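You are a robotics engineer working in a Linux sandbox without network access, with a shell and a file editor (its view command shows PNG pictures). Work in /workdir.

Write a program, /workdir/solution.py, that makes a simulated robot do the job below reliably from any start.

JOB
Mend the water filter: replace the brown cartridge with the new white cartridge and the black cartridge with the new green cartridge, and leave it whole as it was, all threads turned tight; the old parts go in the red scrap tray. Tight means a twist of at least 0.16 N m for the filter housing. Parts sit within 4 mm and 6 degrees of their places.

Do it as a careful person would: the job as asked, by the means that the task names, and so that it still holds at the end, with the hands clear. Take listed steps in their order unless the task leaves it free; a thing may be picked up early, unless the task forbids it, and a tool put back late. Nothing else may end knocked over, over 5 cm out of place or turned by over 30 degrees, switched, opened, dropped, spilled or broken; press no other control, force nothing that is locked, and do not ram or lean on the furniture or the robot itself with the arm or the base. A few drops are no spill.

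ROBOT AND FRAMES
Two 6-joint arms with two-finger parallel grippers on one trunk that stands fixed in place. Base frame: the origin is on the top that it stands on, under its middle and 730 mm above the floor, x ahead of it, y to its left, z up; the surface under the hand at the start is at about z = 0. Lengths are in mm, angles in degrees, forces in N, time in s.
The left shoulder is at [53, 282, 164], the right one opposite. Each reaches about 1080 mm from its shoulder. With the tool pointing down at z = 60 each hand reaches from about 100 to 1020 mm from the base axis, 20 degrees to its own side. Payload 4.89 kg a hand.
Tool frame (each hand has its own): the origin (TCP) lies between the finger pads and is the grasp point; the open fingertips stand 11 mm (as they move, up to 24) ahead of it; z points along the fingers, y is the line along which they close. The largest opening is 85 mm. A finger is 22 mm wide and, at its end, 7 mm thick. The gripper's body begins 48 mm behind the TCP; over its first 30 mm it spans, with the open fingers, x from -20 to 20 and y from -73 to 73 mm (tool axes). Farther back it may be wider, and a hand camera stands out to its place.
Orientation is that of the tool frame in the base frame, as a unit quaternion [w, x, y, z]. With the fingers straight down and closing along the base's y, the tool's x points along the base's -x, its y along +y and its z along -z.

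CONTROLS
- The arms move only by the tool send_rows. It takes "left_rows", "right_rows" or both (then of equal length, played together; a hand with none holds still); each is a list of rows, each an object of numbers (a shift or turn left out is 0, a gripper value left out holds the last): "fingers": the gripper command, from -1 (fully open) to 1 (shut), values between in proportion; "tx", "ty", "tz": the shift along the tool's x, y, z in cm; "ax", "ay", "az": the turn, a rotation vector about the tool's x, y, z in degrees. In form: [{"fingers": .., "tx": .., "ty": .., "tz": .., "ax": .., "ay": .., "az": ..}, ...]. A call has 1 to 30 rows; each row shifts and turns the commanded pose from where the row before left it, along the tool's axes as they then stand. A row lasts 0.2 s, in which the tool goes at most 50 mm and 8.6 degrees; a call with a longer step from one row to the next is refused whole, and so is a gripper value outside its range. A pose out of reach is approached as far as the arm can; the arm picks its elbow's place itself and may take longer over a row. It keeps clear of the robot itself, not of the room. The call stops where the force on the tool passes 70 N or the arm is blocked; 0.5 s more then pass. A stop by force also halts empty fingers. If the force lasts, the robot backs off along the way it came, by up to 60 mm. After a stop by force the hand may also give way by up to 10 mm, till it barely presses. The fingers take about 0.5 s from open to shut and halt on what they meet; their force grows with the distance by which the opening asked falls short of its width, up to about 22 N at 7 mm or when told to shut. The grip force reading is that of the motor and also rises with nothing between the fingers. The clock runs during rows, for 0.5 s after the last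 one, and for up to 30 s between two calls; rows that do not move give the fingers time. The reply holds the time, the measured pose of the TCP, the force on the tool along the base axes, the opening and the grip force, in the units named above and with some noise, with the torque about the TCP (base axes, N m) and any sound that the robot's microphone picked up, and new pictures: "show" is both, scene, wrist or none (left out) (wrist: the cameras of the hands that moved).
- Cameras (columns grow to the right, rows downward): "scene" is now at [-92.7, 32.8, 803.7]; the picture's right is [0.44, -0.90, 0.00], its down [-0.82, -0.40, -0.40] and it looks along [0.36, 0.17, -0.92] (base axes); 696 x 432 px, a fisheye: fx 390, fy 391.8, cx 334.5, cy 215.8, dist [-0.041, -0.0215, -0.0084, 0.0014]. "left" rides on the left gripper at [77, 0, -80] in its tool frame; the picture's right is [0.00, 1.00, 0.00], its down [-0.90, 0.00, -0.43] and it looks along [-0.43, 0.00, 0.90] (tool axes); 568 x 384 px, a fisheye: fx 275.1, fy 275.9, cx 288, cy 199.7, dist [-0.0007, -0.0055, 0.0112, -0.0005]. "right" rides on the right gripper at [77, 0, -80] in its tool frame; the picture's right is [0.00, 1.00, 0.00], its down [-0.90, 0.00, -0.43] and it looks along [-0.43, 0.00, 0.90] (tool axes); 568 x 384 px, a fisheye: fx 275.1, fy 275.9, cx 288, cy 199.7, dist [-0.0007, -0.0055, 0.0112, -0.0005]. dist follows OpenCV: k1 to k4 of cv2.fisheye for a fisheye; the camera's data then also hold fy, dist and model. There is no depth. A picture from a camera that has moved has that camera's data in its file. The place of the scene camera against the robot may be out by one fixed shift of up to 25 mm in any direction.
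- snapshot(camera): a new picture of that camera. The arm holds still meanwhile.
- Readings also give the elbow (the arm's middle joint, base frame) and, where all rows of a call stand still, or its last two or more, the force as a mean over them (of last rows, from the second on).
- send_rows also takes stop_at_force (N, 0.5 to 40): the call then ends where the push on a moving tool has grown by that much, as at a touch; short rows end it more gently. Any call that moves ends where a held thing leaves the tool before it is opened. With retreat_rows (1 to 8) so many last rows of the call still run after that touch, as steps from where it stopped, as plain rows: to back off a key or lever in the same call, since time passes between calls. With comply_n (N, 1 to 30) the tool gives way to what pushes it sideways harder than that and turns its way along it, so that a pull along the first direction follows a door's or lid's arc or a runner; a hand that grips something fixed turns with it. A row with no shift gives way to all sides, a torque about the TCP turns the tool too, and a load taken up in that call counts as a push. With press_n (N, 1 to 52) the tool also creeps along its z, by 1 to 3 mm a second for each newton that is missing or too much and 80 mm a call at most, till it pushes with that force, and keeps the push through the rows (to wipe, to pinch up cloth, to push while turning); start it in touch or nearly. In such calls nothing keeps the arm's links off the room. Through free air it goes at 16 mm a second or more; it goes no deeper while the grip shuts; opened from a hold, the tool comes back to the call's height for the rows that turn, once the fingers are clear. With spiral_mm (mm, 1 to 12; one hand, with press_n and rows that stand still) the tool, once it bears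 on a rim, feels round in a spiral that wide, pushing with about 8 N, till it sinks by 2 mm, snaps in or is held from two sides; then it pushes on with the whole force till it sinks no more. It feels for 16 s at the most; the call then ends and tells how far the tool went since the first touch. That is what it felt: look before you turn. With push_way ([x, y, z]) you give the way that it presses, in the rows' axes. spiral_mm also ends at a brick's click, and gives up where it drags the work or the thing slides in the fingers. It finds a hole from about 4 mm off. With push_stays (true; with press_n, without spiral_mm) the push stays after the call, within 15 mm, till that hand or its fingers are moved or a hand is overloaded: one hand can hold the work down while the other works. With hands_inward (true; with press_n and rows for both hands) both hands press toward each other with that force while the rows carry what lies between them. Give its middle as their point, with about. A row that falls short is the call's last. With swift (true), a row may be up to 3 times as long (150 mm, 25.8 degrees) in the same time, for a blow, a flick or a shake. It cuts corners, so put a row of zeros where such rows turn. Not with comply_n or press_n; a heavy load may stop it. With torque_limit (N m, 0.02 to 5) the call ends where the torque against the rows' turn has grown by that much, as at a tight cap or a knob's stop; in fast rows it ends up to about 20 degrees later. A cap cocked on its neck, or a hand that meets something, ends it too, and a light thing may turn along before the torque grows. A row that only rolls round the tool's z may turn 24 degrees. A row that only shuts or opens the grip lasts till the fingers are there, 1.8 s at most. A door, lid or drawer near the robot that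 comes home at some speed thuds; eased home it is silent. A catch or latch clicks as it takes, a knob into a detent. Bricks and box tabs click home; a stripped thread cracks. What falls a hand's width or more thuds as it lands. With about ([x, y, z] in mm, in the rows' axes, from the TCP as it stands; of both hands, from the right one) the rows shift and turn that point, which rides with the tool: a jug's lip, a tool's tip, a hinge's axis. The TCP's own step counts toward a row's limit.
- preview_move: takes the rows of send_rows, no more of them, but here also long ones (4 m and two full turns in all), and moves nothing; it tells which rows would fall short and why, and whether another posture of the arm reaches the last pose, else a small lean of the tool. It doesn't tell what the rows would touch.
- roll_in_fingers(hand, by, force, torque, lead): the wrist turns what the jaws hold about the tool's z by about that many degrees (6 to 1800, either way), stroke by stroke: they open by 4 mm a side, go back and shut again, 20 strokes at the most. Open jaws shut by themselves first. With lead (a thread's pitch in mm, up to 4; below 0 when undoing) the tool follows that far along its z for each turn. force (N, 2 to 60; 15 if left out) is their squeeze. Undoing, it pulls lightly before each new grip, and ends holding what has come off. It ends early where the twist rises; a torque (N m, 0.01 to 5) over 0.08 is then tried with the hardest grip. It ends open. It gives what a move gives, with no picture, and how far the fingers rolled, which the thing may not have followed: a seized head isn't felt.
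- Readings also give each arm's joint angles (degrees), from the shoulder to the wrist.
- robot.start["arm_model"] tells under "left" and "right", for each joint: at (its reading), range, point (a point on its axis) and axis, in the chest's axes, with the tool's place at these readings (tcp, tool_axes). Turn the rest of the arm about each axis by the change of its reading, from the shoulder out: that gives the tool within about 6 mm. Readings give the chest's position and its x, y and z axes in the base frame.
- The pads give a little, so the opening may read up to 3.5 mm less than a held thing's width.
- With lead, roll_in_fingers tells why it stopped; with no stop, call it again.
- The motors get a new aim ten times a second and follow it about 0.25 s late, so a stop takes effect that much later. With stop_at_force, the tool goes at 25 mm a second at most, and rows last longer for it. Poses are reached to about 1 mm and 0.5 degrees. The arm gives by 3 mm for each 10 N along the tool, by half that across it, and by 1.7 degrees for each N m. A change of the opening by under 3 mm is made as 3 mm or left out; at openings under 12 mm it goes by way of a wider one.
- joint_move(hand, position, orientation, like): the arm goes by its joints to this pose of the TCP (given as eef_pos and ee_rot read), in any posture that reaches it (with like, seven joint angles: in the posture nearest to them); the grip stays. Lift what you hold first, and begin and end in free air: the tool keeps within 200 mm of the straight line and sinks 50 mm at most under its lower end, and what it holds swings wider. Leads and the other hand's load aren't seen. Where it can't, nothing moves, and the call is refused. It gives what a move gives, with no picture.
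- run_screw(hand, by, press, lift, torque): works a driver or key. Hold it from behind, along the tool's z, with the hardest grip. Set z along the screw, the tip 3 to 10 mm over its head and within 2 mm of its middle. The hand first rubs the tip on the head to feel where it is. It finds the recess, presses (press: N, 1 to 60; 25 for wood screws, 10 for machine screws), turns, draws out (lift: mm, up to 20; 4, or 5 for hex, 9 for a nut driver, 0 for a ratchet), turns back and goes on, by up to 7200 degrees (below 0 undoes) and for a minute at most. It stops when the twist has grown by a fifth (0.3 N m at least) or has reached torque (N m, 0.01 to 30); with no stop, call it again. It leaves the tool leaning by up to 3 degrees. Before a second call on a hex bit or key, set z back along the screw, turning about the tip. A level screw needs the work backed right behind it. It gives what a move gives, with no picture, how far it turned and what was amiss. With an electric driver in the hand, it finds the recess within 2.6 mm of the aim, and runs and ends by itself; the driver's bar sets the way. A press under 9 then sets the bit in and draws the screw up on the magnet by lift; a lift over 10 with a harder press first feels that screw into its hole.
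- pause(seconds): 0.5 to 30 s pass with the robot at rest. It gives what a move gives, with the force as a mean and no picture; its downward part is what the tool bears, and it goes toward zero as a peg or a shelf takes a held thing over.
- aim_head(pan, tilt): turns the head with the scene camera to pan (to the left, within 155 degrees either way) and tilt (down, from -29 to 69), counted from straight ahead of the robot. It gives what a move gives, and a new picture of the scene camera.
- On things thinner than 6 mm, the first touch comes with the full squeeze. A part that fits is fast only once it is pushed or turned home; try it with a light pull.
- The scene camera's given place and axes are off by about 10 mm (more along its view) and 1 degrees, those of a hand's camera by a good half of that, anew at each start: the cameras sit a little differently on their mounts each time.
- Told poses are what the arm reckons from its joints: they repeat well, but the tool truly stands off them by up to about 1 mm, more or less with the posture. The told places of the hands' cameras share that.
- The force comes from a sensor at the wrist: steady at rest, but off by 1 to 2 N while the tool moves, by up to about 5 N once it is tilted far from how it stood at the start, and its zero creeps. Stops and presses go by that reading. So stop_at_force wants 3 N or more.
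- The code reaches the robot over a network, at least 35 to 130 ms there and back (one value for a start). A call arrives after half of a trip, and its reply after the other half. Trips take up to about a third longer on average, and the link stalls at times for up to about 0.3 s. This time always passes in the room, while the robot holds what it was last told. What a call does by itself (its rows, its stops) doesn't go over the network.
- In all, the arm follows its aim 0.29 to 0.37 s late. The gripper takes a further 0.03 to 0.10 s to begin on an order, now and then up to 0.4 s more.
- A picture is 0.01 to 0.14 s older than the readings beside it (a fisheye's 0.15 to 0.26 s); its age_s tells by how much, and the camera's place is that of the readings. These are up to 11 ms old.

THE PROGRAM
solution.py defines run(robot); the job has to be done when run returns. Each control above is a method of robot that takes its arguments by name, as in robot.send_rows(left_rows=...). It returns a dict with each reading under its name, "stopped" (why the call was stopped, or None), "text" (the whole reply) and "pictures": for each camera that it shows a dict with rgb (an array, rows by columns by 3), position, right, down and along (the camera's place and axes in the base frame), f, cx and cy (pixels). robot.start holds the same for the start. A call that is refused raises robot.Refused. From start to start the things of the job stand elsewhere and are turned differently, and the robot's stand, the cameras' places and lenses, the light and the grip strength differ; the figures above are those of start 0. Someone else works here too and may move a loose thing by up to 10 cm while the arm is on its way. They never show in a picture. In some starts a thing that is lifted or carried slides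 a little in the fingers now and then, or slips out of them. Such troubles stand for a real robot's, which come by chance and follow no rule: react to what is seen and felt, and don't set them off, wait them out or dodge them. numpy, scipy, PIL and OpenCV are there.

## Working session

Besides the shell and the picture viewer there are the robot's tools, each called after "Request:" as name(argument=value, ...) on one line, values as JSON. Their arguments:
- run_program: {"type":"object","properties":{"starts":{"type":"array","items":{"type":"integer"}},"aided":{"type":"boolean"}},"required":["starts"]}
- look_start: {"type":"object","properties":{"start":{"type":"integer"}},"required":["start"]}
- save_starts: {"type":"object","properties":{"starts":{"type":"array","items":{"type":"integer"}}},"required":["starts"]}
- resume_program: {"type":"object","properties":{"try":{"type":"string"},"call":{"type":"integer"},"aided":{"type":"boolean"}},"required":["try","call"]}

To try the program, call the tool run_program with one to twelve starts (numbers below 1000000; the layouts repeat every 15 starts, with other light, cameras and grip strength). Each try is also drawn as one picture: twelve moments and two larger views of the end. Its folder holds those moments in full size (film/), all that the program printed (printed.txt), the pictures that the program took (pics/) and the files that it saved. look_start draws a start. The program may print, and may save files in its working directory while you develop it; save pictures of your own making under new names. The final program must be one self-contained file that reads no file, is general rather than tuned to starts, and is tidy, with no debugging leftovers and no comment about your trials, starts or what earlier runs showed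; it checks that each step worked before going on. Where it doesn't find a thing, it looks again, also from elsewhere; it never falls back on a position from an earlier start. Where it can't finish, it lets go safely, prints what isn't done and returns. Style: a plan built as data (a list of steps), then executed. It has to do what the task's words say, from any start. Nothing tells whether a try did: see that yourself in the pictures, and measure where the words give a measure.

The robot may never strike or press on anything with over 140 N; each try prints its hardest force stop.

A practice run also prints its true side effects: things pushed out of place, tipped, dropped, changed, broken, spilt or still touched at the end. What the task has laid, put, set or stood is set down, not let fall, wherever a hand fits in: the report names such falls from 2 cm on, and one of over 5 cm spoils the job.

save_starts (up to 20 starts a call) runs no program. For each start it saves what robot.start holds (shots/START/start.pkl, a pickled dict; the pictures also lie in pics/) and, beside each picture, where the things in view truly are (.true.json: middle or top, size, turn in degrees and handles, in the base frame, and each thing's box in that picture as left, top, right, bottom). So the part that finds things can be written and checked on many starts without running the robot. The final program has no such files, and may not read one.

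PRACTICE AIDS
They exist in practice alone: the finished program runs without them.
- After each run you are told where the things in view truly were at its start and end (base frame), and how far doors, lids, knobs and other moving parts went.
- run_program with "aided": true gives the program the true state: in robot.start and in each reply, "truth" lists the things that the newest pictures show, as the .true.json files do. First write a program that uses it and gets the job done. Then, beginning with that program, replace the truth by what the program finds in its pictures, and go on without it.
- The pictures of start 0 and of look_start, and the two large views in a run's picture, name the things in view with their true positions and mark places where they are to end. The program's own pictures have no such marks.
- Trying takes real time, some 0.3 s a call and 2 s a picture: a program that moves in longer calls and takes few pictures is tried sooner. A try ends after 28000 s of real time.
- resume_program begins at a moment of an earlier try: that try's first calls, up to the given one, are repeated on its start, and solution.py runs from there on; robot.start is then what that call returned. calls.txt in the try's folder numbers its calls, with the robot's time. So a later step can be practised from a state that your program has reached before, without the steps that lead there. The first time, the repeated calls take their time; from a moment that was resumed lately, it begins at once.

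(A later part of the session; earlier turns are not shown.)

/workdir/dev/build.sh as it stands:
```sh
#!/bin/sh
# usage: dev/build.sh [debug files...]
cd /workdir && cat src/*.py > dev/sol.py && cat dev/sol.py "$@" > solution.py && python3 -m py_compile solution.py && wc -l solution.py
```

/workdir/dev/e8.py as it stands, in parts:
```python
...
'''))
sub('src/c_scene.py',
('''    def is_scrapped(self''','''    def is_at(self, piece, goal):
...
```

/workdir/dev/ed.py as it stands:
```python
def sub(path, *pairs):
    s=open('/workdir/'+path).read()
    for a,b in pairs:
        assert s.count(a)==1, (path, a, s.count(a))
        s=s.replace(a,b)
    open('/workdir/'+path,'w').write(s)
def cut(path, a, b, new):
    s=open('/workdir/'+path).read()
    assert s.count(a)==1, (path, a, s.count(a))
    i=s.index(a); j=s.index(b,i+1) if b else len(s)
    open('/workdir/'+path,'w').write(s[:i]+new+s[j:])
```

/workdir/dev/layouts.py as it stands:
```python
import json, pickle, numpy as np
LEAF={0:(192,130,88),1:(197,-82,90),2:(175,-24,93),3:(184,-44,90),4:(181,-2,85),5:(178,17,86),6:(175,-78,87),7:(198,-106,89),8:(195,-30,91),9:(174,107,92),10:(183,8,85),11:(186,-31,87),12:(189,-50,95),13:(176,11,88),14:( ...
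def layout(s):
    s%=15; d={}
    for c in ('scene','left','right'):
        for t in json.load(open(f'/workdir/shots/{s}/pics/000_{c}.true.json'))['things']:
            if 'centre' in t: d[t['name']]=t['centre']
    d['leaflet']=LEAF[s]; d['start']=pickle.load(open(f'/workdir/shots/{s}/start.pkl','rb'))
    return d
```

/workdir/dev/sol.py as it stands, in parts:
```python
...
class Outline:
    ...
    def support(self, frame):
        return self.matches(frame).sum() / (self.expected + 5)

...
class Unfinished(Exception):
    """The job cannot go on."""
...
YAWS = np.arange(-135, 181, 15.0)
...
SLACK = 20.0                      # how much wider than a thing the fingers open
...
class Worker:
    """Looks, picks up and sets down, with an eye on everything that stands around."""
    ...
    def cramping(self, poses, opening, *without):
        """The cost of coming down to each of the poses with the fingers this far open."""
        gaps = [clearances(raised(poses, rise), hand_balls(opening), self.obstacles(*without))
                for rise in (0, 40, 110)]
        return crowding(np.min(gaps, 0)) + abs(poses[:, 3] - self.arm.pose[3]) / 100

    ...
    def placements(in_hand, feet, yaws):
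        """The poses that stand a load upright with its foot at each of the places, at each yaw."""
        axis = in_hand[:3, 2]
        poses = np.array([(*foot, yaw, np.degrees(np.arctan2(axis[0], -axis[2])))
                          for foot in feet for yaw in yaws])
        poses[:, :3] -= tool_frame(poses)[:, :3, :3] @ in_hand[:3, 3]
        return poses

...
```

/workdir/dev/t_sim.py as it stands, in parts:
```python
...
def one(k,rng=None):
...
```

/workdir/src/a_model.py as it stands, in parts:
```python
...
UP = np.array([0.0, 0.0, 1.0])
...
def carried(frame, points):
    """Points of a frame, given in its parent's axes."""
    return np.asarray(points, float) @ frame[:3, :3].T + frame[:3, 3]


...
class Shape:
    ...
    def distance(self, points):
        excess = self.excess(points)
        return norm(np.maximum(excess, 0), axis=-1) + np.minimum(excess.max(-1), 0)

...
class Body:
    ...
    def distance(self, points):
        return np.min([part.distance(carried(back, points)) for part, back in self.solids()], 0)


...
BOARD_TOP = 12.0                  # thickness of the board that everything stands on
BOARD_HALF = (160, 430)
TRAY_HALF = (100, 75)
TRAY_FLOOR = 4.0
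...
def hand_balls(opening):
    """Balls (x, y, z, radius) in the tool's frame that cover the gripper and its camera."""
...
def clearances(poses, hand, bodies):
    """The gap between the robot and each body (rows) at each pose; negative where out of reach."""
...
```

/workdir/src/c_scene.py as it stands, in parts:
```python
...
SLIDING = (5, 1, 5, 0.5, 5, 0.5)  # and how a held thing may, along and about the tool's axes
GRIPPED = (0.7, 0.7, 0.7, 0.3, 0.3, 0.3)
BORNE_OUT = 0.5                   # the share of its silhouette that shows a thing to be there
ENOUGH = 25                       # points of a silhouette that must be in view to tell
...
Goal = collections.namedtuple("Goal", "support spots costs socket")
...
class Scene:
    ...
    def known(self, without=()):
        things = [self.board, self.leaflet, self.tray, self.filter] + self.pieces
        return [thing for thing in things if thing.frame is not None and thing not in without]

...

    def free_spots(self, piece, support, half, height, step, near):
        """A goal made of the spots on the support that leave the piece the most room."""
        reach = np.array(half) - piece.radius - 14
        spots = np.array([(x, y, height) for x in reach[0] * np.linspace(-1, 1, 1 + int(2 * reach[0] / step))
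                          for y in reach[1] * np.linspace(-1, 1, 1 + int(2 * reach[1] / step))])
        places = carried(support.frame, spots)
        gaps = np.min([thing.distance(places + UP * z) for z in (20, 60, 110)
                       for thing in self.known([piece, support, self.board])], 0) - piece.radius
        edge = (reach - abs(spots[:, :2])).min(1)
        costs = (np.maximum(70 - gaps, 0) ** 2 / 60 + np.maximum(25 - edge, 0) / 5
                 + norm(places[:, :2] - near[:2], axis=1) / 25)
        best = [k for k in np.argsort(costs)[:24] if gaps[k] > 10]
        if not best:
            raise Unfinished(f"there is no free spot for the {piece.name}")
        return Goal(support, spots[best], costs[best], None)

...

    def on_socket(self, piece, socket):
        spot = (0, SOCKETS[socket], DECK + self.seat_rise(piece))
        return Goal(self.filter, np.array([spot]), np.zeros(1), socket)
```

```bash
cd /workdir && cat src/b_vision.py dev/debug.py dev/t_sim.py dev/ed.py
```

```text
# ---------------------------------------------------------------------------------------------
# Seeing
# ---------------------------------------------------------------------------------------------

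# The mix of red, green and blue in which a tint stands out; its hue, saturation and brightness.
TINTS = {
    "blue": ((-0.5, -0.5, 1.0), (190, 250), (0.22, 1.0), (25, 256)),
    "green": ((-0.5, 1.0, -0.5), (95, 175), (0.3, 1.0), (25, 256)),
    "red": ((1.0, -0.5, -0.5), (-25, 20), (0.45, 1.0), (35, 256)),
    "brown": ((0.0, 1.0, -1.0), (15, 60), (0.2, 1.0), (45, 256)),
    "white": ((0.3, 0.4, 0.3), (0, 360), (0.0, 0.33), (95, 256)),
    "grey": ((0.0, 0.0, 1.0), (0, 360), (0.0, 0.4), (55, 256)),
    "black": ((-0.4, 0.0, 0.0), (0, 360), (0.0, 1.0), (0, 125)),
    "dark": ((-0.3, -0.4, -0.3), (0, 360), (0.0, 1.0), (0, 190)),
}
FIELD_OF_VIEW = np.radians(58)    # from the camera's axis
MOUNT_SPREAD = (7, 7, 14, 0.7, 0.7, 0.7, 0.5)


class View:
    """A picture of the hand's camera.

    The mount, shared by all views, corrects the camera's told place: a shift, a turn, and the
    pixels by which edges appear farther out than they are.
    """

    def __init__(self, picture, hand, mount):
        self.lens, self.hand, self.mount = picture, hand, mount
        self.told = rigid(picture["position"])
        axes = np.array([picture["right"], picture["down"], picture["along"]]).T
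        self.told[:3, :3] = Rotation.from_matrix(axes).as_matrix()
        self.rgb = cv2.GaussianBlur(np.float32(picture["rgb"]), (0, 0), 0.7)
        self.layers = {}

    @property
    def frame(self):
        return self.told @ rigid(self.mount[:3], self.mount[3:6])

    @property
    def eye(self):
        return self.frame[:3, 3]

    def layer(self, tint):
        """Two pictures in one: how strong the tint's mix is, and whether the colour fits it."""
        if tint not in self.layers:
            mix, hues, saturations, values = TINTS[tint]
            hue, saturation, value = cv2.split(cv2.cvtColor(self.rgb, cv2.COLOR_RGB2HSV))
            fits = (((hue - hues[0]) % 360 <= hues[1] - hues[0])
                    & (saturations[0] <= saturation) & (saturation <= saturations[1])
                    & (values[0] <= value) & (value <= values[1]))
            self.layers[tint] = np.dstack([self.rgb @ np.float32(mix), np.float32(fits)])
        return self.layers[tint]

    def read(self, layer, points):
        """The layer's values where the points appear, and which of them are in the picture."""
        x, y, z = np.moveaxis(carried(inv(self.frame), points), -1, 0)
        off_axis = np.hypot(x, y) + 1e-9
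        angle = np.arctan2(off_axis, z)
        scale = angle * np.polyval([*self.lens["dist"][::-1], 1], angle ** 2) / off_axis
        columns = self.lens["cx"] + self.lens["f"] * scale * x
        rows = self.lens["cy"] + self.lens["fy"] * scale * y
        height, width = layer.shape[:2]
        inside = ((angle < FIELD_OF_VIEW) & (columns > 2) & (columns < width - 3)
                  & (rows > 2) & (rows < height - 3))
        values = [map_coordinates(plane, [rows, columns], order=1) for plane in cv2.split(layer)]
        return np.array(values), inside

    def hidden(self, points, bodies, tints=None):
        """Which points lie behind one of the bodies, or, with their tints, merge with one."""
        eye = self.eye
        covered = np.zeros(len(points), bool)
        for body in bodies:
            for part, back in body.solids():
                run = part.hit(carried(back, eye), (points - eye) @ back[:3, :3].T)
                alike = tints is not None and (tints == part.tint) | (tints == part.blends)
                covered |= run < np.where(alike, np.inf, 0.99)
        return covered


class Outline:
    """The points of a body's silhouette that a view should show, and the edges found near them."""

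    def __init__(self, view, body, others, reach):
        self.view = view
        eye, focus = view.eye, view.lens["f"]
        spacing = max(2.5, 3 * norm(body.middle - eye) / focus)
        found = []
        for part in body.tinted():
            frame = body.frame @ part.frame
            points, outwards, shown = part.outline(carried(inv(frame), [eye]),
                                                   max(spacing, part.half.max() / 20))
            points, outwards = carried(frame, points[shown]), outwards[shown] @ frame[:3, :3].T
            apart = np.unique(np.round(unit(points - eye) * focus / 3), return_index=True, axis=0)[1]
            points, outwards = points[apart], outwards[apart]
            pixels = outwards * norm(points - eye, axis=1, keepdims=True) / focus
            found.append((points, pixels, *self.find_edges(part.tint, points, pixels, reach),
                          np.full(len(points), part.tint)))
        points, pixels, offsets, inside, tints = map(np.concatenate, zip(*found))
        bare = ~view.hidden(points + 2 * pixels, [body], tints)
        clear = (bare & inside & ~view.hidden(points + 2 * pixels, [view.hand] + others, tints)
                 & ~view.hidden(points - 2 * pixels, [view.hand] + others))
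        self.expected, self.share_in_view = int(clear.sum()), clear.sum() / max(bare.sum(), 1)
        camera = inv(view.frame)
        ways = unit(pixels @ camera[:2, :3].T)
        self.due = ways[clear].T @ ways[clear] + np.eye(2)
        clear &= np.isfinite(offsets)
        self.ways = ways[clear]
        self.points = carried(inv(body.frame), points[clear])
        self.edges = carried(camera, (points + offsets[:, None] * pixels)[clear])
        self.slopes = (pixels / np.sum(pixels ** 2, 1, keepdims=True))[clear] @ camera[:3, :3].T

    def find_edges(self, tint, points, pixels, reach):
        """How many pixels out from each point the tint ends: NaN where it does not within reach."""
        places = np.arange(-reach - 3, reach + 1.1, 0.5)
        lines = points[:, None] + places[:, None] * pixels[:, None]
        (mix, fits), inside = self.view.read(self.view.layer(tint), lines)
        fall = mix[:, 3:-2] - mix[:, 5:]
        before, here, after = fall[:, :-2], fall[:, 1:-1], fall[:, 2:]
        places = places[5:-2]
        peaks = (here >= before) & (here > after) & (here > 3) & (np.maximum(fits[:, :-7], fits[:, 2:-5]) > 0.5)
        strength = np.where(peaks & inside[:, 7:], here * (1 - 0.6 * (places / (reach + 1)) ** 2), 0)
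        best = np.arange(len(points)), strength.argmax(1)
        bend = np.minimum(before[best] - 2 * here[best] + after[best], -1e-6)
        offsets = places[best[1]] + 0.25 * (before[best] - after[best]) / bend
        return np.where(strength[best] > 0, offsets, np.nan), inside[:, len(places) // 2 + 6]

    def misfit(self, frame):
        """For the body at this frame: its points, the pixels per mm there, and their errors."""
        camera = self.view.frame
        points, slopes = carried(frame, self.points), self.slopes @ camera[:3, :3].T
        errors = np.sum((points - carried(camera, self.edges)) * slopes, 1) + self.view.mount[6]
        return points, slopes, errors

    def matches(self, frame):
        """Which points of the silhouette the picture bears out."""
        return abs(self.misfit(frame)[2]) < 1.3

    def support(self, frame):
        return self.matches(frame).sum() / (self.expected + 5)

    def evidence(self, frame):
        """Points that are borne out, less half of those that are not."""
        return 1.5 * self.matches(frame).sum() - 0.5 * self.expected

    def support_all_round(self, frame):
        """A stricter measure, which two long edges alone or a mostly hidden body can't meet."""
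        ways = self.ways[self.matches(frame)]
        weakest = np.linalg.eigvals(inv(self.due) @ ways.T @ ways).real.min()
        return min(weakest + 0.1, self.support(frame) * self.share_in_view)


def adjust(body, outlines, spreads, tolerance, mount_spreads=(0,) * 7, axes=np.eye(3)):
    """Move the body, and the camera on its mount, till the outlines lie on their edges.

    The spreads tell how far it may plausibly shift along the axes and turn about them.
    """
    spreads = np.r_[spreads, mount_spreads]
    total = np.zeros(13)
    for _ in range(6):
        pivot = body.middle
        rows, errors = [], []
        for outline in outlines:
            points, slopes, error = outline.misfit(body.frame)
            camera = outline.view.frame
            rows.append(np.c_[slopes @ axes, np.radians(np.cross(points - pivot, slopes)) @ axes,
                              -slopes @ camera[:3, :3],
                              -np.radians(np.cross(points - camera[:3, 3], slopes)) @ camera[:3, :3],
                              np.ones(len(points))] * spreads)
            errors.append(error)
        rows, errors = np.vstack(rows), np.concatenate(errors)
        weighted = rows.T / (1 + (errors / tolerance) ** 2) / (2 * tolerance) ** 2
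        step = -np.linalg.solve(weighted @ rows + np.eye(13), weighted @ errors + total)
        total += step
        step *= spreads
        body.frame = rigid(pivot + axes @ step[:3], axes @ step[3:6]) @ rigid(-pivot) @ body.frame
        outlines[0].view.mount += step[6:]


def fit(view, body, others, spreads, reaches=(10, 6, 4, 2.5), axes=np.eye(3)):
    """Draw the body onto the edges near it; returns its last outline."""
    for reach in reaches:
        outline = Outline(view, body, others, reach)
        adjust(body, [outline], spreads, reach / 4, axes=axes)
    return outline


def likely_frames(view, body, frames, margin, count=4):
    """Those of the frames at which the body's silhouette best parts its tints from the rest."""
    def placed(points):
        return points @ frames[:, :3, :3].transpose(0, 2, 1) + frames[:, None, :3, 3]

    parts = sorted(body.tinted(), key=lambda part: -part.half.prod())
    fitting = sum(view.read(view.layer(part.tint), placed(part.probes()))[0][1].mean(1)
                  for part in parts if part.tint != "dark")
    frames = frames[fitting >= 0.45 * fitting.max(initial=0.1)]
    gains, weights = np.zeros(len(frames)), np.full(len(frames), 5)
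    for part in parts:
        eyes = np.einsum("nji,nj->ni", frames[:, :3, :3], view.eye - frames[:, :3, 3])
        points, outwards, shown = part.outline(carried(inv(part.frame), eyes), 3 * margin)
        layer = view.layer(part.tint)
        (inner, fits), _ = view.read(layer, placed(carried(part.frame, points - margin * outwards)))
        (outer, _), inside = view.read(layer, placed(carried(part.frame, points + margin * outwards)))
        gains = gains + np.sum(np.tanh((inner - outer) / 30) * fits * (shown & inside), 1)
        weights = weights + np.sum(shown, 1)
        order = np.argsort(-gains / weights)[:3000]
        frames, gains, weights = frames[order], gains[order], weights[order]
    frames, best = frames[gains / weights > 0.1], []
    while len(frames) and len(best) < count:
        best.append(frames[0])
        middles = placed([body.centre])[:, 0]
        frames = frames[(norm(middles - middles[0], axis=1) > 5 * margin)
                        | (np.sum(frames[:, :3, :3] * frames[0, :3, :3], (1, 2)) < 2.5)]
    return best


# ---- debugging (not part of the final program)
import time as _time, traceback as _tb
np.set_printoptions(suppress=True, precision=1, linewidth=220)
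_LOG = open("log.txt", "w", buffering=1)
_S = {"calls": 0, "depth": 0}
def _log(*a): print("  " * _S["depth"] + " ".join(str(x) for x in a), file=_LOG)
def _short(a):
    if isinstance(a, Body): return a.name
    if isinstance(a, np.ndarray): return str(a) if a.size < 8 else "[..]"
    if isinstance(a, (float, np.floating)): return "%.1f" % a
    if isinstance(a, tuple) and not isinstance(a, Goal): return "(" + ", ".join(map(_short, a)) + ")"
    return str(a) if isinstance(a, (str, int, bool, np.bool_, type(None))) else type(a).__name__
def _wrap(cls, name, after=False):
    f = getattr(cls, name)
    def g(self, *a, **k):
        if not after: _log(name.upper(), *map(_short, a))
        _S["depth"] += 1; t = _time.process_time()
        try: r = f(self, *a, **k)
        except Exception as e:
            _S["depth"] -= 1; _log("!!", name, type(e).__name__, e); raise
        _S["depth"] -= 1
        if after: _log(name, *map(_short, a), "->", _short(r), "cpu %.1f" % (_time.process_time() - t))
        return r
    setattr(cls, name, g)
for _n in ("travel", "find", "approach", "grip", "release", "lift", "set_down", "back_off", "bring", "slide_leaflet"): _wrap(Worker, _n)
for _n in ("best_grasp",): _wrap(Worker, _n, True)
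for _n in ("reach_knob", "pulls_free", "run_down", "pull_up", "let_go_safely"): _wrap(Job, _n)
for _n in ("search", "calibrate"): _wrap(Scene, _n, True)
_send = Arm.send
def _dsend(self, rows, **o):
    _send(self, rows, **o); r = self.reply; _S["reply"] = r
    ex = [x for x in r["text"].split("\n") if not x.startswith(("left_", "right_", "chest", "head pan", "clock")) and "joints allow" not in x and x != r["stopped"]]
    _S["calls"] += 1
    if not (ex or r["stopped"] or o or len(rows) > 2 or "fingers" in rows[0] or abs(self.twist) > 0.1 or norm(self.force) > 3): return
    if o.get("show") and not ex: return _log("> t%.1f" % r["clock"], "picture", pose_of(self.frame))
    _log("> t%.1f" % r["clock"], len(rows), o or "", pose_of(self.frame), "F", self.force, "T %.3f" % self.twist, "w", self.opening, (r["stopped"] or "").split(";")[0].replace("(right hand)", "").replace("the force on the tool changed by as much as was asked", "touch")[:150], ex or "")
Arm.send = _dsend
def _err(thing):
    names = {"filter": "water filter base", "scrap tray": "red scrap tray", "leaflet": "filter leaflet"}
    n = "filter housing" if thing.name.startswith("housing") else names.get(thing.name, thing.name)
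    T = [t for t in _S.get("reply", {}).get("truth") or [] if t["name"] == n and "centre" in t]
    if not T: return ""
    if thing.name == "leaflet": return "err %s yaw %s" % ((thing.middle - T[0]["centre"])[:2], T[0]["yaw"])
    m = thing.at(0, 21, 63) if thing.name == "filter" else thing.middle
    t = min(T, key=lambda t: norm(m - t["centre"]))
    return "err %s tilt %s" % ((m - t["centre"])[:3 if isinstance(thing, Piece) else 2], t["tilt"]) + (" yaw %s" % t["yaw"] if thing.name == "filter" else "")
_fit = fit
def fit(view, body, *a, **k):
    o = _fit(view, body, *a, **k); _S["fit"] = "n%d s%.2f" % (o.expected, o.support(body.frame)); return o
def _seen(name):
    f = getattr(Scene, name)
    def g(self, view, thing, *a, **k):
        was = thing.middle; _S["fit"] = ""
        if name == "track_held":
            o = Outline(view, *self.stand_in(thing), 2.5); s0 = " (still n%d s%.2f)" % (o.expected, o.support(thing.frame))
        r = f(self, view, thing, *a, **k)
        if name == "track_held": _S["fit"] += s0
        if name != "track" or r is False or (r and (not a or norm(thing.middle - was) > 0)):
            _log(name, thing.name, r, _S["fit"], thing.middle, "d", thing.middle - was, _err(thing), "lean %.1f rise %.1f" % (thing.lean, thing.rise) if isinstance(thing, Piece) else "yaw %.1f" % bearing(thing.frame[:3, 0]))
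        return r
    setattr(Scene, name, g)
for _n in ("track", "confirm", "track_held"): _seen(_n)
def _step(title, f):
    def g(job, *a):
        _log("=====", title, "t", job.arm.reply["clock"], "cpu %.0f" % _time.process_time()); _S["job"] = job
        r = f(job, *a)
        if f.__name__ == "survey": _log("mount", job.scene.mount.round(2).tolist(), job.sockets, [(t.name, t.middle) for t in job.scene.known()])
        return r
    return g
PLAN = [(t, _step(t, f), *a) for t, f, *a in PLAN]
import pickle as _pk
_V = []
_view = Worker.view
def _dview(self):
    try: return _view(self)
    finally:
        r = self.arm.reply
        _V.append(dict(t=r["clock"], told=r["pictures"]["right"]["position"], tool=self.arm.frame, opening=self.arm.opening, mount=self.scene.mount, truth=r.get("truth"), held=self.held and self.held.name,
                       things={t.name: (t.frame.copy(), getattr(t, "socket", None), getattr(t, "rise", 0)) for t in self.scene.known()}))
Worker.view = _dview
_run = run
def run(robot):
    try: _run(robot)
    except Exception: _log(_tb.format_exc()); raise
    finally: _pk.dump(_V, open("views.pkl", "wb"))
    _log("END cpu %.0f" % _time.process_time())
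"""ideal kinematic run of the plan: planner failures, least gaps, carrying heights"""
from vis import *
import sol, io, contextlib
from layouts import layout
class Fake(Arm):
    def __init__(s,job,d): s.job=job; s.pose=np.r_[d['start']['right_eef_pos'],0,0]; s.w=85.; s.gaps={}; s.high=0
    frame=property(lambda s: tool_frame(s.pose)); opening=property(lambda s:s.w)
    def open(s,w): s.w=min(w,85)
    def shut(s): s.w=0
    def rest(s,**o): pass
    def rebase(s): pass
    def settle(s,p,pt=None): s.move(p)
    def raise_left(s): return Body("left hand", [Slab((-110, -80, -20), (60, 160, 400))], rigid((437,286,630)))
    def move(s,pose,step=30,turn=7.5,**o):
        touch=step==1 and o.get('stop_at_force')==TOUCH
        if touch: pose=raised(pose,7)
        if s.job.going or (step==6 and s.job.held is None):
            P=between(s.pose,pose,8,6); B=s.job.obstacles(*([s.job.target] if not s.job.going else [])); g=clearances(P,s.job.balls(),B).min(1)
            if True:
                for b,x in zip([b.name for b in B]+['table'],g):
                    if x<s.gaps.get(b,(99,))[0]: s.gaps[b]=(round(x),s.job.title)
            if s.job.held is not None and s.job.held not in s.job.scene.housings: s.high=max(s.high,(tool_frame(pose)@s.job.in_hand)[2,3])
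        s.pose=np.array(pose,float); return not touch
class Sim(Job):
    def __init__(s,d):
        s.scene=sc=Scene(); s.fixtures=[]; s.held=s.in_hand=s.width=s.target=None; s.leaflet_shift=0; s.pushing=False; s.pushes=[]
        s.arm=Fake(s,d); s.d=d; ym=d['black cartridge'][1]
        for t,f in ((sc.board,(475,ym+20,0)),(sc.filter,(475,ym,12)),(sc.tray,(475,ym+335,12))): sc.move(t,rigid(f))
        sc.move(sc.leaflet,rigid((*d['leaflet'][:2],0),(0,0,d['leaflet'][2]-90)))
        s.sockets={'brown':0,'black':1}
        for o,n in SWAPS:
            sc.cartridges[o],sc.cartridges[n]=cartridge(o),cartridge(n); sc.seat(sc.cartridges[o],s.sockets[o]); sc.move(sc.cartridges[n],rigid((*d[n+' cartridge'][:2],12)))
        sc.confirm=sc.track=lambda *a: True
    going=False
    def travel(s,p):
        s.going=True
        try: Job.travel(s,p)
        finally: s.going=False
    def view(s): pass
    look=view
    def find(s,*t):
        for x in t: x.lost=False
    def grip(s,p,w): s.arm.shut=lambda: setattr(s.arm,'w',w); Job.grip(s,p,w); del s.arm.shut
    def approach(s,p,*a): s.target=p; Job.approach(s,p,*a)
    def slide_leaflet(s,by): s.pushing=True; s.pushes.append((round(by),s.title[8:13],[h.middle[:2].round().tolist() for h in s.scene.housings if h.socket is None]) if by>0 else round(by)); Job.slide_leaflet(s,by); s.pushing=False
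    def pulls_free(s): return True
    def survey(s): s.views_around_filter()
    def tighten(s,c):
        p=s.housing_of(c); s.reach_knob(p,STROKE[1]); s.grip(p,KNOB_WIDTH); s.stroke(p,-280,12); s.release(); s.scene.seat(p,p.socket); s.back_off()
def one(k,rng=None):
    d=layout(k); ym=d['black cartridge'][1]
    if rng is not None:
        for n,o in (('white','green'),('green','white')):
            while True:
                a=rng.uniform(0,7); q=np.array(d[n+' cartridge'][:2])+rng.uniform(30,100)*np.array([np.cos(a),np.sin(a)])
                if 345<q[0]<615 and q[1]>ym-390 and (abs(q[0]-475)>85 or q[1]<ym-200) and norm(q-d[o+' cartridge'][:2])>55: break
            d[n+' cartridge']=q.round()
    j=Sim(d); t=time.process_time(); res='ok'; out=io.StringIO()
    with contextlib.redirect_stdout(out):
        for j.title,step,*a in PLAN:
            try: getattr(j,step.__name__)(*a)
            except (Unfinished,Setback) as e: res=f'FAIL {j.title}: {e}'; break
    print(k,res,d['white cartridge'][:2],d['green cartridge'][:2],j.pushes,'high %.0f'%j.arm.high,{k:(v[0],v[1][:18]) for k,v in j.arm.gaps.items() if v[0]<12 and not k.startswith('housing') or v[0]<6},out.getvalue().count('again') or '','%.0fs'%(time.process_time()-t),flush=True)
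if __name__=='__main__':
    for k in map(int,sys.argv[1:]): one(k,np.random.default_rng(k) if k>=15 else None)
def sub(path, *pairs):
    s=open('/workdir/'+path).read()
    for a,b in pairs:
        assert s.count(a)==1, (path, a, s.count(a))
        s=s.replace(a,b)
    open('/workdir/'+path,'w').write(s)
def cut(path, a, b, new):
    s=open('/workdir/'+path).read()
    assert s.count(a)==1, (path, a, s.count(a))
    i=s.index(a); j=s.index(b,i+1) if b else len(s)
    open('/workdir/'+path,'w').write(s[:i]+new+s[j:])
```

```bash
cd /workdir/dev && ./build.sh dev/debug.py && (timeout 280 python3 t_sim.py 7 11 15 16 17 18 19 20 21 22 23 24 25 26 27 28 29 > /tmp/a.txt 2>&1 & timeout 280 python3 t_sim.py 30 31 32 33 34 35 36 37 38 39 40 41 42 43 44 45 46 > /tmp/b.txt 2>&1; wait); cat /tmp/a.txt /tmp/b.txt | cut -c1-260
```

```text
1661 solution.py
7 ok [532.0, -321.0] [432.0, -267.0] [(80, 'housi', [[544.0, -285.0]]), -80] high 97 {'leaflet': (9, 'put the housing ov'), 'scrap tray': (9, 'put the black cart')}  6s
11 ok [608.0, -323.0] [462.0, -192.0] [(40, 'white', [[406.0, -287.0]]), -40] high 97 {'leaflet': (9, 'put the black cart'), 'scrap tray': (10, 'put the black cart')}  7s
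15 ok [ 567. -309.] [ 435. -203.] [] high 97 {'scrap tray': (9, 'put the black cart')}  6s
16 ok [ 499. -210.] [ 442. -278.] [] high 97 {'scrap tray': (10, 'put the black cart')}  6s
17 ok [ 569. -289.] [ 464. -222.] [] high 140 {'scrap tray': (10, 'put the black cart')}  7s
18 ok [ 541. -292.] [ 366. -107.] [] high 160 {'scrap tray': (9, 'put the black cart')}  6s
19 ok [ 378. -226.] [ 589. -345.] [] high 97 {'scrap tray': (10, 'put the black cart')}  6s
20 ok [569. -24.] [ 451. -196.] [] high 104 {'scrap tray': (10, 'put the black cart')}  6s
21 ok [ 479. -442.] [ 613. -212.] [(80, 'white', [[378.0, -285.0]]), -80] high 97 {'leaflet': (9, 'fit the white cart'), 'scrap tray': (10, 'put the black cart')}  5s
22 ok [ 495. -297.] [ 417. -297.] [(80, 'housi', [[572.0, -260.0]]), -80] high 97 {'leaflet': (9, 'put the housing ov'), 'scrap tray': (9, 'put the black cart')}  6s
23 ok [ 590. -371.] [595.  -3.] [(40, 'white', [[406.0, -311.0]]), -40] high 97 {'scrap tray': (9, 'put the black cart')}  6s
24 ok [ 495. -355.] [ 609. -120.] [] high 97 {'scrap tray': (9, 'put the black cart')}  6s
25 ok [ 479. -244.] [ 371. -131.] [] high 104 {'scrap tray': (10, 'put the black cart')}  6s
26 ok [ 564. -337.] [ 519. -230.] [(40, 'white', [[406.0, -211.0]]), -40] high 97 {'leaflet': (9, 'put the black cart'), 'scrap tray': (10, 'put the black cart')}  6s
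27 ok [ 523. -259.] [351. 140.] [] high 124 {'scrap tray': (10, 'put the black cart')}  6s
28 ok [ 520. -267.] [ 612. -165.] [] high 104 {'scrap tray': (10, 'put the black cart')}  6s
29 ok [ 374. -243.] [ 559. -429.] [(40, 'green', [[406.0, -311.0]]), -40] high 97 {'scrap tray': (9, 'put the black cart')}  6s
30 ok [ 587. -271.] [ 524. -238.] [] high 97 {'scrap tray': (9, 'put the black cart')}  6s
31 ok [ 545. -180.] [ 445. -300.] [] high 97 {'scrap tray': (10, 'put the black cart')}  6s
32 ok [ 563. -225.] [ 515. -307.] [] high 97 {'scrap tray': (10, 'put the black cart')}  6s
33 ok [ 546. -316.] [ 349. -186.] [] high 160 {'scrap tray': (9, 'put the black cart')}  6s
34 ok [ 515. -289.] [ 597. -177.] [] high 97 {'scrap tray': (10, 'put the black cart')}  6s
35 ok [ 570. -111.] [ 487. -247.] [] high 104 {'scrap tray': (10, 'put the black cart')}  7s
36 ok [ 533. -394.] [ 537. -307.] [(100, 'white', [[378.0, -285.0]]), -100] high 97 {'leaflet': (9, 'fit the white cart'), 'scrap tray': (9, 'put the black cart')}  5s
37 ok [ 548. -396.] [ 506. -294.] [(100, 'white', [[378.0, -285.0]]), -100] high 97 {'leaflet': (9, 'fit the white cart'), 'scrap tray': (9, 'put the black cart')}  5s
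38 ok [ 533. -309.] [ 595. -103.] [] high 97 {'scrap tray': (9, 'put the black cart')}  6s
39 ok [ 564. -356.] [596. -74.] [] high 97 {'scrap tray': (9, 'put the black cart')}  6s
40 ok [ 465. -317.] [ 471. -173.] [] high 104 {'scrap tray': (10, 'put the black cart')}  6s
41 ok [ 543. -354.] [ 498. -275.] [(40, 'white', [[406.0, -211.0]]), -40] high 97 {'leaflet': (9, 'put the black cart'), 'scrap tray': (10, 'put the black cart')}  6s
42 ok [ 553. -254.] [361.   7.] [] high 144 {'scrap tray': (10, 'put the black cart')}  6s
43 ok [ 496. -274.] [ 565. -266.] [] high 104 {'scrap tray': (10, 'put the black cart')}  7s
44 ok [ 388. -275.] [ 568. -436.] [(40, 'green', [[406.0, -311.0]]), -40] high 97 {'scrap tray': (9, 'put the black cart')}  6s
45 ok [ 518. -310.] [ 433. -257.] [] high 140 {'scrap tray': (9, 'put the black cart')}  6s
46 ok [ 545. -179.] [ 421. -168.] [] high 97 {'scrap tray': (10, 'put the black cart')}  6s
```

```bash
cd /workdir/dev && cat > t_park.py <<'EOF'
from t_sim import *
old=Worker.best_placement
def bp(s,piece,in_hand,width,goal):
    r=old(s,piece,in_hand,width,goal)
    if goal.support is s.scene.board and s.held is not None:
        poses=s.placements(in_hand,carried(goal.support.frame,goal.spots),YAWS)
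        costs=(s.cramping(poses,width+SLACK,piece)+np.repeat(goal.costs,len(YAWS))).reshape(len(goal.spots),-1)
        g=clearances(poses,hand_balls(width+SLACK),[s.scene.leaflet])[0].reshape(costs.shape)
        for k in np.argsort(costs.min(1))[:24:2]: print(carried(goal.support.frame,goal.spots[k])[:2].round(),round(goal.costs[k],1),round(costs[k].min(),1),round(g[k].max()),file=sys.stderr)
        print('--',file=sys.stderr)
    return r
Worker.best_placement=bp
one(int(sys.argv[1]))
EOF
python3 t_park.py 7 2>&1 | cut -c1-200
```

```text
[ 572. -235.] 43.2 55.4 14
[ 378. -336.] 28.0 65.2 6
[ 406. -336.] 39.1 70.1 7
[ 461. -361.] 29.6 82.1 2
[ 406. -412.] 15.6 inf -13
[ 378. -387.] 15.0 inf -10
[ 461. -412.] 15.4 inf -10
[ 378. -361.] 15.4 inf -4
[ 544. -412.] 26.6 inf -20
[ 572. -412.] 21.4 inf -25
[ 461. -387.] 16.5 inf -5
[ 489. -387.] 34.3 inf -4
--
[ 544. -285.] 16.7 35.3 11
[ 544. -311.] 10.2 48.2 6
[ 572. -285.] 16.2 54.6 5
[ 461. -361.] 17.7 70.2 2
[ 461. -387.] 12.9 inf -5
[ 517. -387.] 13.0 inf -9
[ 544. -387.] 13.2 inf -14
[ 517. -361.] 12.0 inf -2
[ 572. -336.] 16.5 inf -6
[ 572. -361.] 17.5 inf -12
[ 378. -387.] 18.4 inf -10
[ 378. -361.] 18.8 inf -4
--
7 ok [532.0, -321.0] [432.0, -267.0] [(80, 'housi', [[544.0, -285.0]]), -80] high 97 {'leaflet': (9, 'put the housing ov'), 'scrap tray': (9, 'put the black cart')}  6s
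```

```bash
cd /workdir/dev && python3 - <<'EOF'
from ed import *
cut('src/c_scene.py','    def free_spots(','    def on_socket(','''    def free_spots(self, piece, support, half, height):
        """A goal made of the spots on the support that leave the piece and the arm the most room."""
        reach = np.array(half) - piece.radius - 14
        xs, ys = (np.linspace(-limit, limit, 1 + int(2 * limit / 25)) for limit in reach)
        spots = np.array(list(itertools.product(xs, ys, [height])))
        places = carried(support.frame, spots)
        gaps = np.min([thing.distance(places + UP * z) for z in (20, 60, 110)
                       for thing in self.known([piece, support, self.board])], 0) - piece.radius
        edge = (reach - abs(spots[:, :2])).min(1)
        costs = (np.maximum(70 - gaps, 0) ** 2 / 60 + np.maximum(25 - edge, 0) / 5
                 + norm((places - piece.middle)[:, :2], axis=1) / 25)
        if support is self.board:
            from_above = np.c_[places + UP * piece.length, np.zeros((len(places), 2))]
            costs += np.maximum(20 - clearances(from_above, hand_balls(0), [self.leaflet])[0], 0) ** 2
        best = [k for k in np.argsort(costs) if gaps[k] > 10][:24]
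        if not best:
            raise Unfinished(f"there is no free spot for the {piece.name}")
        return Goal(support, spots[best], costs[best], None)

    def on_board(self, piece):
        return self.free_spots(piece, self.board, np.array(BOARD_HALF) - 20, BOARD_TOP)

    def in_tray(self, piece):
        return self.free_spots(piece, self.tray, TRAY_HALF, TRAY_FLOOR)

''')
sub('src/c_scene.py',('GRIPPED = (0.7, 0.7, 0.7, 0.3, 0.3, 0.3)\n','GRIPPED = (0.7, 0.7, 0.7, 0.3, 0.3, 0.3)    # or one that has not slid\n'))
EOF
./build.sh dev/debug.py && python3 t_park.py 7 2>&1 | cut -c1-200 | tail -12;  (timeout 280 python3 t_sim.py 0 1 2 3 4 5 6  22 21 > /tmp/a.txt 2>&1 & timeout 280 python3 t_sim.py 8 9 10 11 12 13 14 26 36 > /tmp/b.txt 2>&1; wait); cat /tmp/a.txt /tmp/b.txt | cut -c1-260
```

```text
1664 solution.py
[572. -83.] 51.3 51.3 32
[378. -32.] 51.4 51.5 92
[ 572. -108.] 51.6 51.6 30
[378.  -7.] 51.9 51.9 93
[ 572. -134.] 52.1 52.1 27
[378.  18.] 52.4 52.5 93
[ 378. -159.] 52.7 52.8 80
[378.  44.] 53.2 53.2 93
[ 378. -184.] 53.5 53.5 73
[572.  69.] 53.9 54.0 33
--
7 ok [532.0, -321.0] [432.0, -267.0] [] high 140 {'scrap tray': (9, 'put the black cart')}  7s
0 ok [592.0, -331.0] [461.0, -173.0] [] high 97 {'scrap tray': (9, 'put the black cart')}  6s
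1 ok [510.0, -181.0] [445.0, -237.0] [] high 97 {'scrap tray': (10, 'put the black cart')}  6s
2 ok [609.0, -250.0] [460.0, -279.0] [] high 97 {'scrap tray': (10, 'put the black cart')}  6s
3 ok [616.0, -319.0] [380.0, -140.0] [(60, 'white', [[406.0, -311.0]]), -60] high 124 {'scrap tray': (9, 'put the black cart')}  6s
4 ok [424.0, -292.0] [607.0, -252.0] [] high 97 {'scrap tray': (10, 'put the black cart')}  6s
5 ok [593.0, -82.0] [485.0, -206.0] [] high 104 {'scrap tray': (10, 'put the black cart')}  6s
6 ok [516.0, -449.0] [612.0, -255.0] [(80, 'white', [[378.0, -285.0]]), -80] high 97 {'leaflet': (9, 'fit the white cart'), 'scrap tray': (10, 'put the black cart')}  5s
22 ok [ 495. -297.] [ 417. -297.] [] high 97 {'scrap tray': (9, 'put the black cart')}  5s
21 ok [ 479. -442.] [ 613. -212.] [(80, 'white', [[378.0, -285.0]]), -80] high 97 {'leaflet': (9, 'fit the white cart'), 'scrap tray': (10, 'put the black cart')}  5s
8 ok [579.0, -297.0] [571.0, -33.0] [] high 97 {'scrap tray': (9, 'put the black cart')}  6s
9 ok [534.0, -398.0] [573.0, -114.0] [] high 97 {'scrap tray': (9, 'put the black cart')}  6s
10 ok [435.0, -245.0] [438.0, -183.0] [] high 104 {'scrap tray': (10, 'put the black cart')}  6s
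11 ok [608.0, -323.0] [462.0, -192.0] [(40, 'white', [[406.0, -287.0]]), -40] high 97 {'leaflet': (9, 'put the black cart'), 'scrap tray': (10, 'put the black cart')}  6s
12 ok [514.0, -208.0] [379.0, 93.0] [] high 97 {'scrap tray': (10, 'put the black cart')}  6s
13 ok [501.0, -241.0] [591.0, -228.0] [] high 104 {'scrap tray': (10, 'put the black cart')}  6s
14 ok [386.0, -202.0] [606.0, -414.0] [(40, 'green', [[406.0, -311.0]]), -40] high 97 {'scrap tray': (9, 'put the black cart')}  6s
26 ok [ 564. -337.] [ 519. -230.] [(40, 'white', [[406.0, -211.0]]), -40] high 97 {'leaflet': (9, 'put the black cart'), 'scrap tray': (10, 'put the black cart')}  6s
36 ok [ 533. -394.] [ 537. -307.] [(100, 'white', [[378.0, -285.0]]), -100] high 97 {'leaflet': (9, 'fit the white cart'), 'scrap tray': (9, 'put the black cart')}  5s
```

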